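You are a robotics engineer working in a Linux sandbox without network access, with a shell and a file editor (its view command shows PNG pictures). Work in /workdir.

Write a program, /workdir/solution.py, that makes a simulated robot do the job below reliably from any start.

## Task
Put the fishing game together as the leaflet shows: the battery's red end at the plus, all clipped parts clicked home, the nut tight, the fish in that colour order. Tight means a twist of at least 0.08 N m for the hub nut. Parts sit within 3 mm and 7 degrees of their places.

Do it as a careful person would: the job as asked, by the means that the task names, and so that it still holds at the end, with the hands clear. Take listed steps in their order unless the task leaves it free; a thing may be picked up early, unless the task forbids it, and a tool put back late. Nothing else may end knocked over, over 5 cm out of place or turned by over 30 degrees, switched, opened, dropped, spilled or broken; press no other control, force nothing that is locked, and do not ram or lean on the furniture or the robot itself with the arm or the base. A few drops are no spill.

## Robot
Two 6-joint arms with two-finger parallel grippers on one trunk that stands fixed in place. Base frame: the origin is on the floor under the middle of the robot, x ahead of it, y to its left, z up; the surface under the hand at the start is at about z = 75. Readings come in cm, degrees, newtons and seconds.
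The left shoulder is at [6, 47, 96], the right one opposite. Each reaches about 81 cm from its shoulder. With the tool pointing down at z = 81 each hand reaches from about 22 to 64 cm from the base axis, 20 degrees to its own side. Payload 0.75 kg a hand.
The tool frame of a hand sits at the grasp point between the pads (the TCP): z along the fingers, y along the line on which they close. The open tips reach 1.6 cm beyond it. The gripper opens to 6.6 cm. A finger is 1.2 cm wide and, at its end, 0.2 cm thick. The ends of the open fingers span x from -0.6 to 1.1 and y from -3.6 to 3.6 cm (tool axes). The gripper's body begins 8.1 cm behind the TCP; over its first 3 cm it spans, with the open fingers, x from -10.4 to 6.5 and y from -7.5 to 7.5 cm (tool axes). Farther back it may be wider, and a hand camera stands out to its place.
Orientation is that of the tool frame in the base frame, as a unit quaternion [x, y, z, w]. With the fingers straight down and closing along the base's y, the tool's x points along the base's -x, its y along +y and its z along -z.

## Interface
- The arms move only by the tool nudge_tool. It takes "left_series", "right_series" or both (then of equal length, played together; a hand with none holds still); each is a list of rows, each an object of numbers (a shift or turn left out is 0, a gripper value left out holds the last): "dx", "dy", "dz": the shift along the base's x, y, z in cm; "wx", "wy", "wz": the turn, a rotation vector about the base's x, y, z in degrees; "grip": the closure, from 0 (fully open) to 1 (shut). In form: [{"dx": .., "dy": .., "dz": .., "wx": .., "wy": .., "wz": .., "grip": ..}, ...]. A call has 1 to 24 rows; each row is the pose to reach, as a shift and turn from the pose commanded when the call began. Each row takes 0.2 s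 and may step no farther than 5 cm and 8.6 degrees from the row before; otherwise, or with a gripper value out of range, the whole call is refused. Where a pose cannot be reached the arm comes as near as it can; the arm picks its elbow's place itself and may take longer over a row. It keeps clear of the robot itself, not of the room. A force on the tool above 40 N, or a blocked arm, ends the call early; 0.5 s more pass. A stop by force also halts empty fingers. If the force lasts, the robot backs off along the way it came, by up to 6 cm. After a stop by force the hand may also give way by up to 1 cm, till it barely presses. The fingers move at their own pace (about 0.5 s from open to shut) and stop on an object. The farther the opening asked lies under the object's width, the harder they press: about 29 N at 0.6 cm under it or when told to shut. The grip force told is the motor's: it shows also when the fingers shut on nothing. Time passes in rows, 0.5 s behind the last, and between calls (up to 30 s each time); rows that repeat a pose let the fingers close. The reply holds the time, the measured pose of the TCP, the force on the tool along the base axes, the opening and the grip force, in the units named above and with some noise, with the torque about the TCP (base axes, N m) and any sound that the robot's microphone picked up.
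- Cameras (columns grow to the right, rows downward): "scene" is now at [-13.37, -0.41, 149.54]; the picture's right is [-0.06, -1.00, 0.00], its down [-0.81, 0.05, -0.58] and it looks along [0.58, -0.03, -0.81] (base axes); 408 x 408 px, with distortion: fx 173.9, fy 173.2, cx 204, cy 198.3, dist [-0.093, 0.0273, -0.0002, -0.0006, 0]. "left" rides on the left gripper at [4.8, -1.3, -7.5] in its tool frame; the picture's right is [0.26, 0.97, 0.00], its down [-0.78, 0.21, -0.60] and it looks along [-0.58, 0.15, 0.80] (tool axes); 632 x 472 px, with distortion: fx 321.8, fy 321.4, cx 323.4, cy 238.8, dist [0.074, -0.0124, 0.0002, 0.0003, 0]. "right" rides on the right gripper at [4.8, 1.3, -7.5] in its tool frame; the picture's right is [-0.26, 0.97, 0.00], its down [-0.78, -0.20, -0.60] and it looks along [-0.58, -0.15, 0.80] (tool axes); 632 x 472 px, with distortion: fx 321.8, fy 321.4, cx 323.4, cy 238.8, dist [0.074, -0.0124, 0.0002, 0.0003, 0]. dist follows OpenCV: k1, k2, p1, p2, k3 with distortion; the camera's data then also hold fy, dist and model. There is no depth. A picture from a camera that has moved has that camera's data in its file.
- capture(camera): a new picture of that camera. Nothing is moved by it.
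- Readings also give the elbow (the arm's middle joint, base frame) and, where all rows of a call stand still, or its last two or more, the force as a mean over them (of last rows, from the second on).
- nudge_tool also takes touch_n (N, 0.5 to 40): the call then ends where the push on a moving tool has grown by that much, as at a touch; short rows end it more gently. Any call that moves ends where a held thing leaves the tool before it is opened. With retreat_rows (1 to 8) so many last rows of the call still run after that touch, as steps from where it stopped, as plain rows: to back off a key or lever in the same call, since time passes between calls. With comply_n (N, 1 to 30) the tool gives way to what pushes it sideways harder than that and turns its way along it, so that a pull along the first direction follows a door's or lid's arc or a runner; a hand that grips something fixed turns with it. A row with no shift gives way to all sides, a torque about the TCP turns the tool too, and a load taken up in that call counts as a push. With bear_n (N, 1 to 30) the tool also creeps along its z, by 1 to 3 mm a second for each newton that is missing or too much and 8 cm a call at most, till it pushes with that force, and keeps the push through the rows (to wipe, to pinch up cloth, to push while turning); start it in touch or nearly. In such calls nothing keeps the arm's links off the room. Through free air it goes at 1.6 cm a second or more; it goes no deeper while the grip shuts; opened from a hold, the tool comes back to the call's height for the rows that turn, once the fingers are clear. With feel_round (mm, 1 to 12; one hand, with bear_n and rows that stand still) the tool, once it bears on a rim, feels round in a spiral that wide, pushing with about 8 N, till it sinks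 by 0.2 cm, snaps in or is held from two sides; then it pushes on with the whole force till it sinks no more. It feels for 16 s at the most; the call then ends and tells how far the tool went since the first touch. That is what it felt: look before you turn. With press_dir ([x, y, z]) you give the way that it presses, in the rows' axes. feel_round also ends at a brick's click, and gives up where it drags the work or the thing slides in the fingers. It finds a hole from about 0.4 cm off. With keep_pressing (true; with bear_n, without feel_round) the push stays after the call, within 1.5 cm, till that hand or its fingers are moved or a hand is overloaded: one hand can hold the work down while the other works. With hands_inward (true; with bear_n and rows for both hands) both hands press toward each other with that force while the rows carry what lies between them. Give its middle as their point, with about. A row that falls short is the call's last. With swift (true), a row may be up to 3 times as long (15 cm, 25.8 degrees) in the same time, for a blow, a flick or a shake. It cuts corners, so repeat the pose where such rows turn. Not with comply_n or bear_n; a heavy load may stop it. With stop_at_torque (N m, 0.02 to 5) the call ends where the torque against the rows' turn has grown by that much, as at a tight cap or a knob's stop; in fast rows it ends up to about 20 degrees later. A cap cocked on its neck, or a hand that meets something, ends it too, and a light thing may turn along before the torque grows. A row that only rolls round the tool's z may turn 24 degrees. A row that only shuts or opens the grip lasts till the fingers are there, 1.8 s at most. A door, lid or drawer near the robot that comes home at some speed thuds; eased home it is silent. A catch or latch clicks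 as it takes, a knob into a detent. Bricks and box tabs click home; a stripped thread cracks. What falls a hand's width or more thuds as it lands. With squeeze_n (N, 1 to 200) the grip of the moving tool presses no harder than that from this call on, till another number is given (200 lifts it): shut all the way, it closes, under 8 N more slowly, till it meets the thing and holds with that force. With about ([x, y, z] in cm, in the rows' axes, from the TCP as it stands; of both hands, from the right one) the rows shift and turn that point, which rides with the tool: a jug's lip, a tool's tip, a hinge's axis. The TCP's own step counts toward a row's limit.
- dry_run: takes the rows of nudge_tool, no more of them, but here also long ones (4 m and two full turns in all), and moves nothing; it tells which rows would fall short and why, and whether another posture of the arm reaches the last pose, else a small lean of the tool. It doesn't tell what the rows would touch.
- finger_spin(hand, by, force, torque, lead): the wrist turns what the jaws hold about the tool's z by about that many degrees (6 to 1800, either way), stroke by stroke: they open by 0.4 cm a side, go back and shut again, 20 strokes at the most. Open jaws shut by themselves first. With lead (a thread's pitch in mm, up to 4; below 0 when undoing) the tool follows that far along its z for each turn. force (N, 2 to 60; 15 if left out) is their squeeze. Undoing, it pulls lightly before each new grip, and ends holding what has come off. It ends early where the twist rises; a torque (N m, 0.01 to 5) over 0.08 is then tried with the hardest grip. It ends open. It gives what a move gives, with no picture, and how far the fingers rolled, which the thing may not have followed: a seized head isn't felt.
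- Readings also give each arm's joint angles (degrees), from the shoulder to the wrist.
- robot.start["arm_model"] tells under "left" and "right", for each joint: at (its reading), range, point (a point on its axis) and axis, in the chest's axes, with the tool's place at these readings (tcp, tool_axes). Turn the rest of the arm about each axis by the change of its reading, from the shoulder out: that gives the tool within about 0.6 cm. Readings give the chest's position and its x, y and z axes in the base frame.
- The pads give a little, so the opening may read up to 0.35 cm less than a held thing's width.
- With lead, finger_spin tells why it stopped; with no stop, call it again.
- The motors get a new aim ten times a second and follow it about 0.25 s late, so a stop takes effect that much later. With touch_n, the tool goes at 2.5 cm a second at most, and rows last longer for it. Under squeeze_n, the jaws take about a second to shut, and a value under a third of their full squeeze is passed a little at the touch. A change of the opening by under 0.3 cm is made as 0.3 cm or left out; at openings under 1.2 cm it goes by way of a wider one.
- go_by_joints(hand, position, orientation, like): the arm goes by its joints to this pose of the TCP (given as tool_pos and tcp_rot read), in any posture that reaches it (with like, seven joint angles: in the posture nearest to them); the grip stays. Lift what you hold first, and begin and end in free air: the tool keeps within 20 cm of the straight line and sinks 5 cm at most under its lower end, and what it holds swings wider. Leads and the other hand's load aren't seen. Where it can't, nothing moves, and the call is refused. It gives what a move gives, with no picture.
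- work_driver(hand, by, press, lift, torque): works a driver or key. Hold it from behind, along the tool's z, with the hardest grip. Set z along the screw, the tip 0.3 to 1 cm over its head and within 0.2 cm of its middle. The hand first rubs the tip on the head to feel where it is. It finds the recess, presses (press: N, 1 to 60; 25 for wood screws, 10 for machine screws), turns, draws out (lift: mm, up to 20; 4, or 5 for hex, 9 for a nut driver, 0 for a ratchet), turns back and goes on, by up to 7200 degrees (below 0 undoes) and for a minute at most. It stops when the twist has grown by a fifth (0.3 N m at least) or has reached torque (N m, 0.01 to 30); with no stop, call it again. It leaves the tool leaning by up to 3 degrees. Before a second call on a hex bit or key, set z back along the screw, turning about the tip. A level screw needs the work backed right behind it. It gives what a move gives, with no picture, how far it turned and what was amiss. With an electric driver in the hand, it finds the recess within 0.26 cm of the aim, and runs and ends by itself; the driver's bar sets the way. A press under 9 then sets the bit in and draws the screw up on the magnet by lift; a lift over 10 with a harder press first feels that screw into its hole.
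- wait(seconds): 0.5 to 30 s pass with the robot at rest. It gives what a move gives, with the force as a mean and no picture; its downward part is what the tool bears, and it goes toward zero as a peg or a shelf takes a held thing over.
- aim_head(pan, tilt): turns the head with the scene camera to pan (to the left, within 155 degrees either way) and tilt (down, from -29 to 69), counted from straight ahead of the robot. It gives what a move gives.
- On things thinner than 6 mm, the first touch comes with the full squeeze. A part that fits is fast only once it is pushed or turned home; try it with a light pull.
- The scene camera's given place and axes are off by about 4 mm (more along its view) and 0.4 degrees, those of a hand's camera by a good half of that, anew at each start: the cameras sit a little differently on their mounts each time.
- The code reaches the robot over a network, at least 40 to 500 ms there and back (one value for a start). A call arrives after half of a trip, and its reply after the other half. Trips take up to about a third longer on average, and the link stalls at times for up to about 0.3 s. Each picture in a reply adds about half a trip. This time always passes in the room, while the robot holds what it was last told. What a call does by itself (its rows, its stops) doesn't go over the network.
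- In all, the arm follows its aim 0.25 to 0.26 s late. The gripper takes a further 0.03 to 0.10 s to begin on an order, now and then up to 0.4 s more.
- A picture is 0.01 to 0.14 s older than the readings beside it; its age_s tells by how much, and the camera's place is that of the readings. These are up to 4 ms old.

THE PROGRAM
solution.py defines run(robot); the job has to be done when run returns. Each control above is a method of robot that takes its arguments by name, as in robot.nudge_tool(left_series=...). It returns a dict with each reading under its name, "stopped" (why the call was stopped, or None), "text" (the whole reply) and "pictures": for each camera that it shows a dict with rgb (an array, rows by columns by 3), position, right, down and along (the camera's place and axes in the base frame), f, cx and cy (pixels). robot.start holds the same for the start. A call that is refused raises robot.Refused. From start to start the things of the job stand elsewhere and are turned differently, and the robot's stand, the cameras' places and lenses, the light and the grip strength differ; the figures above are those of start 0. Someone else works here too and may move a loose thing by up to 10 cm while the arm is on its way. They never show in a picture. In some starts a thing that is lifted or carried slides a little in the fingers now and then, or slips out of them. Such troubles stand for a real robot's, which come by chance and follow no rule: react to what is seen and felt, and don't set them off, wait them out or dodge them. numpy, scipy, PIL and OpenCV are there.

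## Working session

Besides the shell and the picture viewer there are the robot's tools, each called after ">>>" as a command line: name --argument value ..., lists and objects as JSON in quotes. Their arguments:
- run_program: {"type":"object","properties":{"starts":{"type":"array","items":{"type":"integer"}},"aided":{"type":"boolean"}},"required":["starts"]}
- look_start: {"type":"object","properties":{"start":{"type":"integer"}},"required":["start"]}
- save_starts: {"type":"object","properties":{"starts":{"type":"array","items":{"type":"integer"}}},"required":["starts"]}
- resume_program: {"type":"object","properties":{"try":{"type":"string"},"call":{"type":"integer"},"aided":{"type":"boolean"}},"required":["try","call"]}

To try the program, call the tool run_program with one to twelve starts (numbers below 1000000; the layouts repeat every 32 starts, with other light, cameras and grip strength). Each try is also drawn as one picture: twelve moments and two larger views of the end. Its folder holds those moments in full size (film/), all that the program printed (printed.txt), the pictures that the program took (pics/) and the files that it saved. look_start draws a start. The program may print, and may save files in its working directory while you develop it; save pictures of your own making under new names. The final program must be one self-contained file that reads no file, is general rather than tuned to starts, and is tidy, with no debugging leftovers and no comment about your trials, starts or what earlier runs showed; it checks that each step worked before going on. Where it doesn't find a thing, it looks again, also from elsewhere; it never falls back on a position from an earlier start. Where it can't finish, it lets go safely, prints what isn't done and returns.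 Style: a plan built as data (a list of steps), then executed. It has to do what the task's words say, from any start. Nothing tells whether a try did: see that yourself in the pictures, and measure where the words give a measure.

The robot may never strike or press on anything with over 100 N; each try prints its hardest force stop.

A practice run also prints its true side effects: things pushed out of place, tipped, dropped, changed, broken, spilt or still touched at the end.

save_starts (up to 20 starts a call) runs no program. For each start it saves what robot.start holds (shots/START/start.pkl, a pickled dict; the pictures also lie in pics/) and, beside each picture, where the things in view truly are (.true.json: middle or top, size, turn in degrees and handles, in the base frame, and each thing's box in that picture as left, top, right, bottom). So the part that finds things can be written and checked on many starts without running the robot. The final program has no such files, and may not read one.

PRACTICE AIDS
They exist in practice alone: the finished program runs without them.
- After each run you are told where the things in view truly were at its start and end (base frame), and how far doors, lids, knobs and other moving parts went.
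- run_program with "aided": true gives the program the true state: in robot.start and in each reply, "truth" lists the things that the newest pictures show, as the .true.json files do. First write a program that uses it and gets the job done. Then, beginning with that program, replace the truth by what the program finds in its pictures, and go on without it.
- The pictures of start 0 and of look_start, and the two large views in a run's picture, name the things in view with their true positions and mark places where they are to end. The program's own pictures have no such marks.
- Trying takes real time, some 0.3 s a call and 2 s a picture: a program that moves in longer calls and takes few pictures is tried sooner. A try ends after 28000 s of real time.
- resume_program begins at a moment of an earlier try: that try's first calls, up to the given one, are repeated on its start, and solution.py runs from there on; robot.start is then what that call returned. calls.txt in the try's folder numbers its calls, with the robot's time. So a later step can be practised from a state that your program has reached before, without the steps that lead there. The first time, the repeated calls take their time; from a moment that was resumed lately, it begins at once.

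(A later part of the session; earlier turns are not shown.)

View /workdir/v/a.png

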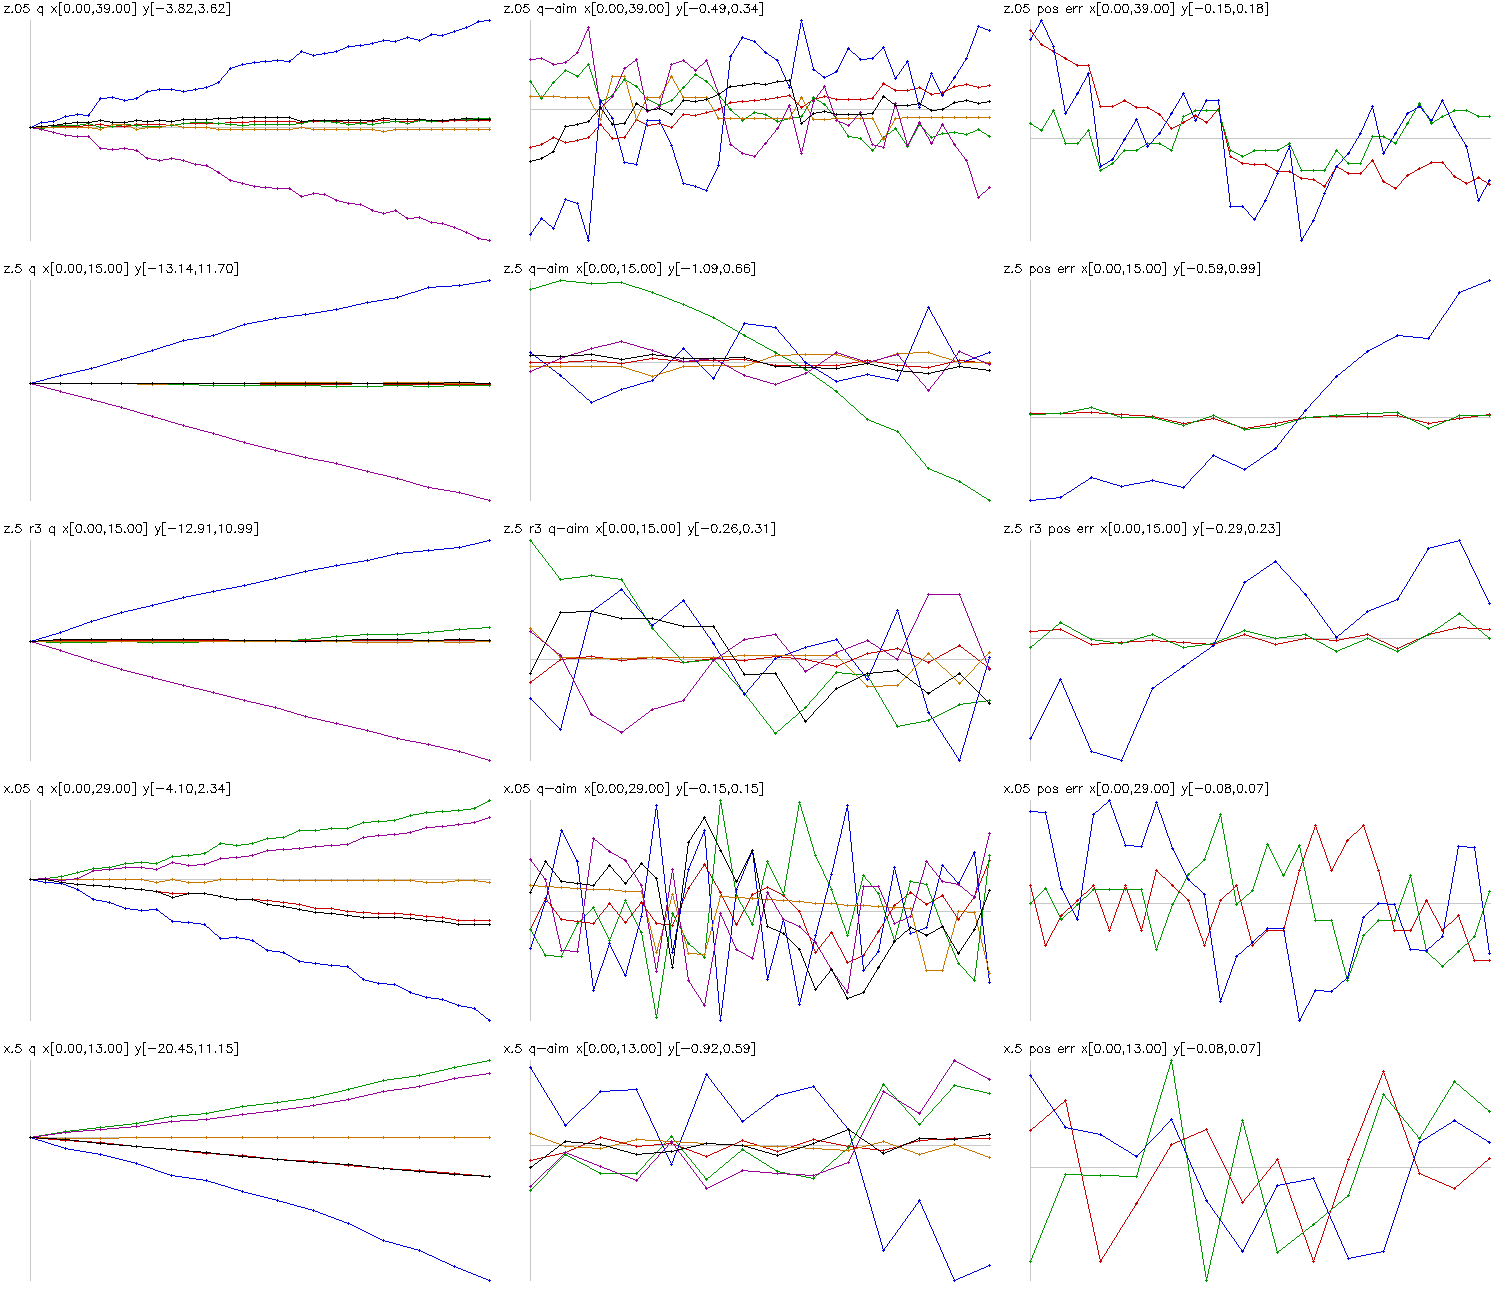

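```bash
cd /workdir; ls; wc -l src/*.py *.py
```

```text
__pycache__
al.py
an1.py
an2.py
an3.py
an4.py
ba.py
build.py
cache.py
dev.py
ex.py
fitk.py
kba.py
kin.py
lay.py
lib.py
meas.py
mont.py
ortho.py
pics
rec.py
runs
shots
solution.py
src
start0
t1.py
t10.py
t11.py
t2.py
t3.py
t4.py
t5.py
t6.py
t7.py
t8.py
t9.py
tools.py
v
vw.py
   176 src/a_geometry.py
   145 src/b_shapes.py
   146 src/c_vision.py
   318 src/d_arm.py
   145 src/e_parts.py
    79 src/f_bench.py
    75 src/g_job.py
    26 al.py
    16 an1.py
     8 an2.py
    20 an3.py
     9 an4.py
    57 ba.py
     3 build.py
    24 cache.py
    39 dev.py
    75 ex.py
    33 fitk.py
    29 kba.py
    50 kin.py
    12 lay.py
  1082 lib.py
    28 meas.py
    39 mont.py
    22 ortho.py
    38 rec.py
    12 solution.py
    19 t1.py
    17 t10.py
     6 t11.py
    25 t2.py
    15 t3.py
    24 t4.py
     4 t5.py
     8 t6.py
    15 t7.py
    25 t8.py
    35 t9.py
    89 tools.py
     5 vw.py
  2993 total
```

```bash
cd /workdir; cat src/a_geometry.py src/b_shapes.py
```

```text
import heapq
import itertools
from collections import namedtuple
from functools import lru_cache

import cv2
import numpy as np
from scipy.optimize import least_squares
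from scipy.spatial import ConvexHull
from scipy.spatial.transform import Rotation

cv2.setNumThreads(1)
DEG = np.pi / 180
X, Y, Z = np.eye(3)


class Trouble(Exception):
    """A step did not go as it should."""


# ---------------------------------------------------------------- poses

def turn(vector):
    return cv2.Rodrigues(np.asarray(vector, float))[0]


def turn_vector(rotation):
    return Rotation.from_matrix(rotation).as_rotvec()


def pose(place=(0, 0, 0), rotation=np.eye(3)):
    out = np.zeros(np.shape(rotation)[:-2] + (4, 4))
    out[..., :3, :3], out[..., :3, 3], out[..., 3, 3] = rotation, place, 1
    return out


def inverse(p):
    back = np.swapaxes(p[..., :3, :3], -1, -2)
    return pose(-(back @ p[..., :3, 3:])[..., 0], back)


def twisted(twist):
    return pose(twist[:3], turn(twist[3:]))


def twist_of(p):
    return np.r_[p[:3, 3], turn_vector(p[:3, :3])]


def shifted(p, shift):
    out = p.copy()
    out[..., :3, 3] += shift
    return out


def spun(p, vector, about=None):
    """The pose turned about a point, by default its own origin."""
    about = p[:3, 3] if about is None else about
    rotation = turn(vector)
    return pose(about + rotation @ (p[:3, 3] - about), rotation @ p[:3, :3])


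def carry(p, points):
    return points @ np.swapaxes(p[..., :3, :3], -1, -2) + p[..., None, :3, 3]


def norm(v):
    return np.sqrt((np.asarray(v) ** 2).sum(-1))


def unit(v):
    return v / np.maximum(norm(v), 1e-12)[..., None]


def angle_between(a, b):
    return np.arccos(np.clip((unit(a) * unit(b)).sum(-1), -1, 1))


def swing(a, b):
    """The smallest turn that takes direction a to direction b."""
    axis = np.cross(a, b)
    if norm(axis) < 1e-9:
        axis = np.cross(a, [.6, .8, .01])
    return unit(axis) * angle_between(a, b)


def heading(angle):
    return np.stack([np.cos(angle), np.sin(angle), np.zeros_like(angle)], -1)


# ---------------------------------------------------------------- shapes

class Solid:
    """A convex piece of one paint: its planes, and its edges with the normals on both sides."""

    def __init__(self, points, paint):
        self.paint = paint
        hull = ConvexHull(points)
        self.corners = hull.points[hull.vertices]
        self.planes = np.unique(hull.equations.round(6), axis=0)
        self.centre = (self.corners.min(0) + self.corners.max(0)) / 2
        self.radius = norm(self.corners - self.centre).max()
        face, corner = np.nonzero(hull.neighbors > np.arange(len(hull.neighbors))[:, None])
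        normals = np.stack([hull.equations[face, :3], hull.equations[hull.neighbors[face, corner], :3]], 1)
        ends = hull.points[hull.simplices[face[:, None], (corner[:, None] + [1, 2]) % 3]]
        bent = angle_between(normals[:, 0], normals[:, 1]) > 1e-3
        self.ends, self.normals = ends[bent], normals[bent]


def box(xs, ys, zs, paint):
    return Solid(list(itertools.product(xs, ys, zs)), paint)


def ring_points(profile, at=(0, 0, 0), axis=2, sides=28):
    around = heading(np.arange(sides) * 2 * np.pi / sides)
    points = np.concatenate([around * radius + Z * height for height, radius in profile])
    return np.roll(points, axis - 2, 1) + at


def lathe(profile, paint, at=(0, 0, 0), axis=2, sides=28):
    """A solid of revolution from (height, radius) pairs."""
    return Solid(ring_points(profile, at, axis, sides), paint)


def disc(radius, height, paint, at=(0, 0, 0)):
    return lathe([(height - .01, radius), (height + .004, radius)], paint, at)


class Shape:
    """Solids that move together, with points along their edges."""

    def __init__(self, solids, spacing=.15):
        self.solids = solids
        self.corners = np.concatenate([s.corners for s in solids])
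        self.radius = norm(self.corners).max()
        self.centres = np.array([s.centre for s in solids])
        self.radii = np.array([s.radius for s in solids])
        ends = np.concatenate([s.ends for s in solids])
        counts = np.floor(norm(ends[:, 1] - ends[:, 0]) / spacing + np.random.default_rng(0).random(len(ends)))
        edge = np.repeat(np.arange(len(ends)), counts.astype(int))
        share = (np.arange(len(edge)) - np.searchsorted(edge, edge) + .5) / counts[edge]
        span = ends[edge, 1] - ends[edge, 0]
        self.points, self.tangents = ends[edge, 0] + span * share[:, None], unit(span)
        self.normals = np.concatenate([s.normals for s in solids])[edge]
        self.creased = angle_between(self.normals[:, 0], self.normals[:, 1]) > 40 * DEG

    def cast(self, origin, rays):
        """Depth, paint (-1 for a miss) and normal where unit rays first meet the shape."""
        depth, paint, normal = np.full(len(rays), np.inf), np.full(len(rays), -1), np.zeros((len(rays), 3))
        centres = self.centres - origin
        near = (centres @ rays.T) ** 2 > ((centres ** 2).sum(1) - self.radii ** 2)[:, None]
        for solid, chosen in zip(self.solids, near):
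            chosen = np.flatnonzero(chosen)
            if len(chosen):
                slope = rays[chosen] @ solid.planes[:, :3].T + 1e-12
                reach = -(solid.planes[:, :3] @ origin + solid.planes[:, 3]) / slope
                entries = np.where(slope < 0, reach, 0)
                face = entries.argmax(1)
                entry = entries[np.arange(len(face)), face]
                hit = (entry > 0) & (entry < depth[chosen]) & (entry < np.where(slope > 0, reach, np.inf).min(1))
                chosen = chosen[hit]
                depth[chosen], paint[chosen], normal[chosen] = entry[hit], solid.paint, solid.planes[face[hit], :3]
        return depth, paint, normal


def cast(bodies, origin, rays):
    """Shape.cast over several (shape, pose) pairs."""
    depth, paint, normal = np.full(len(rays), np.inf), np.full(len(rays), -1), np.zeros((len(rays), 3))
    for shape, where in bodies:
        rotation = where[:3, :3]
        d, p, n = shape.cast((origin - where[:3, 3]) @ rotation, rays @ rotation)
        nearer = d < depth
        depth[nearer], paint[nearer], normal[nearer] = d[nearer], p[nearer], n[nearer] @ rotation.T
    return depth, paint, normal


# ---------------------------------------------------------------- the things, in cm
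# The work frame has its origin on the table under the middle of the blue base, x away from the robot and z up.

WOOD, BLUE, LABEL, RED, YELLOW, WHITE, ORANGE, GREEN, LIME, TEAL, CREAM, STEEL, BLACK, MOUTH, HOLLOW = range(15)
BOARD_TOP, BAY_FLOOR, BASE_TOP = 1.4, 2.05, 3.4
SPINDLE = np.array([0, 3.8, 0])
POND_HOLES = 6 * heading((np.arange(9) * 40 - 90) * DEG)


def rounded_box(low, high, radius, paint):
    ball = ring_points([(radius * np.sin(a), radius * np.cos(a)) for a in np.arange(-90, 91, 30) * DEG], sides=12)
    inner = itertools.product(*zip(np.add(low, radius), np.subtract(high, radius)))
    return Solid(np.concatenate([ball + corner for corner in inner]).round(6), paint)


def block(x, y, half_x, half_y, zs, paint):
    return box((x - half_x, x + half_x), (y - half_y, y + half_y), zs, paint)


def base_wing(side):
    arc = 3 * heading(np.linspace(0, 90, 9) * DEG)[:, :2] + [7.37, 10.47]
    outline = np.r_[arc, arc * [1, -1], [[2.69, 13.47], [2.69, -13.47]]]
    return Solid([(side * x, y, z) for x, y in outline for z in (BOARD_TOP, BASE_TOP)], BLUE)


def rod_clips(x):
    for y, inner, outer, floor in ((-8.7, .65, .92, 4.0), (-4.3, .65, .92, 4.0), (5.8, .31, .55, 4.3)):
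        yield block(x, y, inner, .3, (BASE_TOP, floor), BLUE)
        for side in (-1, 1):
            yield box((x + side * inner, x + side * outer), (y - .3, y + .3), (BASE_TOP, 4.9), BLUE)


BASE = Shape([
    base_wing(1), base_wing(-1),
    box((-2.69, 2.69), (-4.47, 13.47), (BOARD_TOP, BASE_TOP), BLUE),
    box((-2.69, 2.69), (-13.47, -12.8), (BOARD_TOP, BASE_TOP), BLUE),
    box((-2.69, 2.69), (-12.8, -4.47), (BOARD_TOP, BAY_FLOOR), BLUE),
    box((-6.99, -3.98), (-12.51, -5.5), (3.45, 3.46), LABEL),
    block(1.08, -11, .56, .5, (BAY_FLOOR - .01, BAY_FLOOR + .004), RED),
], spacing=.25)
FITTINGS = Shape([
    lathe([(BASE_TOP, 1.4), (3.5, 1.4)], BLUE, SPINDLE),
    lathe([(3.5, .39), (6.3, .39)], BLUE, SPINDLE),
    lathe([(6.3, .3), (7.6, .3)], STEEL, SPINDLE),
    *rod_clips(-9.2), *rod_clips(9.2),
    *[block(x, y, .25, .25, (BAY_FLOOR, 3.7), BLUE) for x in (-2.42, 2.42) for y in (-5.2, -12.55)],
    *[block(x, y, .2, .15, (BAY_FLOOR, 3.1), BLUE) for x in (-1.9, 1.9) for y in (-10.1, -11.9)],
    *[block(0, y, 1.35, .1, (BAY_FLOOR, 2.4), BLUE) for y in (-4.65, -8.95)],
    *[block(x, y, .1, .4, (BAY_FLOOR, 2.4), BLUE) for x in (-1.25, 1.25) for y in (-5.15, -8.45)],
    block(5.5, -9.3, .5, 1.1, (BASE_TOP, 3.42), BLACK), block(5.5, -8.7, .35, .35, (BASE_TOP, 3.9), WHITE),
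])
BOARD = Shape([
    box((-15.3, 13.7), (-35.5, 35.5), (0, BOARD_TOP), WOOD),
    *[block(x, y, .55, 1, (BOARD_TOP, 2.4), WOOD) for x in (-11, 11) for y in (-8.5, 8.5)],
    *[block(0, y, 1, .55, (BOARD_TOP, 2.4), WOOD) for y in (-14.1, 14.1)],
    box((.5, 12.7), (-31.9, -17.3), (BOARD_TOP, 2.2), WOOD),
    *[block(x, y, .9, .25, (BOARD_TOP, 2.5), WOOD) for x in (-10, -13.6) for y in (-18.3, -28.2, -32.5)],
    *[block(x, 25, .25, 1, (BOARD_TOP, 2.6), WOOD) for x in (-8.3, -11.85)],
], spacing=.5)


# Room kept free for the leaflet, for the toys behind the board and for the switch.
CLUTTER = Shape([
    Solid([(x, y, z) for x, z in ((15.5, 0), (23, 26), (42, 26), (42, 0)) for y in (16.5, 62)], WHITE),
    box((15, 30), (-13, 1), (0, 9), GREEN), box((18, 30), (-24, -13), (0, 4.5), HOLLOW),
    box((29, 42), (-55, 17), (0, 11), HOLLOW), block(5.5, -9.1, .8, 1.4, (0, 4.3), HOLLOW),
], spacing=5)
PLATFORM = Shape([box((-30, 18.5), (-75, 75), (79, 83.4), BLACK)], spacing=10)


def fish_shape(paint):
    return Shape([
        lathe([(-.45, .87), (0, 1.22), (.69, 1.29), (1.2, 1.26), (1.78, 1.17)], paint),
        lathe([(-1.7, .74), (-1.55, .88), (-.45, .88)], paint),
        disc(.55, 1.78, MOUTH),
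    ])


def tooth_pair(angle):
    corners = [(a * radius, b * half, z) for radius, half in ((1.31, .05), (1.07, .155))
               for a, b, z in itertools.product((-1, 1), (-1, 1), (-.6, .02))]
    return Solid(corners @ turn(Z * angle), ORANGE)


MOTOR = Shape([
    box((-1.09, 1.09), (-.37, 2), (-1.35, .44), CREAM),
    rounded_box((-.97, -1.97, -1.33), (.97, -.37, .3), .33, STEEL),
    lathe([(.44, .16), (1.35, .16)], STEEL, (0, 1.44, 0), sides=12),
])
COG = Shape([
    lathe([(-.6, 1.1), (.02, 1.1)], ORANGE), lathe([(.02, .58), (.57, .58)], ORANGE),
    *[tooth_pair(k * 22.5 * DEG) for k in range(8)], disc(.21, .57, HOLLOW), disc(.21, -.596, HOLLOW),
], spacing=.1)
NUT = Shape([
    lathe([(-.37, 1.27), (.71, 1.27)], WHITE), lathe([(-.7, .78), (-.37, .78)], WHITE),
    disc(.32, .71, HOLLOW), disc(.32, -.696, HOLLOW),
], spacing=.1)
BATTERY = Shape([lathe([(-2.45, .7), (.97, .7)], BLACK), lathe([(.97, .7), (2.32, .7)], RED)])
ROD = Shape([
    lathe([(-8.6, .6), (-2.4, .6)], ORANGE), lathe([(-2.4, .24), (7.6, .24)], ORANGE, sides=16),
    lathe([(4.1, .25), (5.7, .25)], WHITE, sides=16), lathe([(7.6, .44), (8.6, .44)], STEEL, sides=16),
], spacing=.2)
HOUSING = Shape([
    box((-2.93, 2.93), (-4.26, 4.26), (-1, 1), GREEN),
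    disc(1.28, 1.11, LIME, (.8, 1.98, 0)), disc(1.09, 1.11, LIME, (-1.1, -.83, 0)), disc(.9, 1.11, LIME, (1.2, -2.62, 0)),
], spacing=.2)
TURNTABLE = Shape([
    lathe([(-.28, 7.72), (.17, 7.72)], TEAL, sides=72), lathe([(-1.4, 7.89), (-.28, 7.89)], TEAL, sides=72),
    lathe([(.17, 1.58), (1.4, 1.58)], TEAL), disc(.42, 1.4, HOLLOW),
    *[disc(.98, .17, HOLLOW, hole) for hole in POND_HOLES],
], spacing=.25)


# A finger in the tool frame, by its sections: z, from x, to x, and its two faces beyond half the opening.
FINGER = np.array([(1.6, -.15, .85, 0, .15), (-4.05, -2.15, 2.06, .5, 2.5), (-5.2, -2.6, 2.8, .5, 2.6),
                   (-7.5, -2.6, 2.8, .3, 2.6)])
PAD = np.array([.35, 0, 1.3])
WIDEST = 6.6


def finger_section(z, opening):
    x0, x1, inner, outer = (np.interp(-z, -FINGER[:, 0], column) for column in FINGER.T[1:])
    return (x0, x1), (opening / 2 + inner, opening / 2 + outer)


def lattice(xs, ys, zs, spacing):
    """Points on the faces of a box."""
    axes = [np.linspace(min(v), max(v), int(np.ceil(np.ptp(v) / spacing)) + 1) for v in (xs, ys, zs)]
    points = np.stack(np.meshgrid(*axes), -1).reshape(-1, 3)
    spread = np.ptp(points, axis=0) > 0
    return points[(((points == points.min(0)) | (points == points.max(0))) & spread).any(1)]


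@lru_cache(maxsize=None)
def hand_points(opening):
    """Points on the fingertips, on the rest of the fingers and on the hand behind them."""
    def fingers(heights, spacing):
        points = np.concatenate([lattice(*finger_section(z, opening), [z], spacing) for z in heights])
        return np.r_[points, points * [1, -1, 1]]
    body = [lattice((-2.4, 2.2), (-7.5, 7.5), (-7.5, -10), 2.5), lattice((3, 6.4), (-2.3, 2.3), (-7.4, -9), 2.4),
            lattice((-10.4, -3), (-2.2, 2.2), (-10, -14.5), 2.5), lattice((-3, 3), (-3, 3), (-12, -24), 3)]
    return (fingers((1.6, 1.3, .9, .4, -.2), .45), fingers((-1, -1.9, -2.9, -4, -5.2, -6.4), 1.3),
            np.concatenate(body))
```

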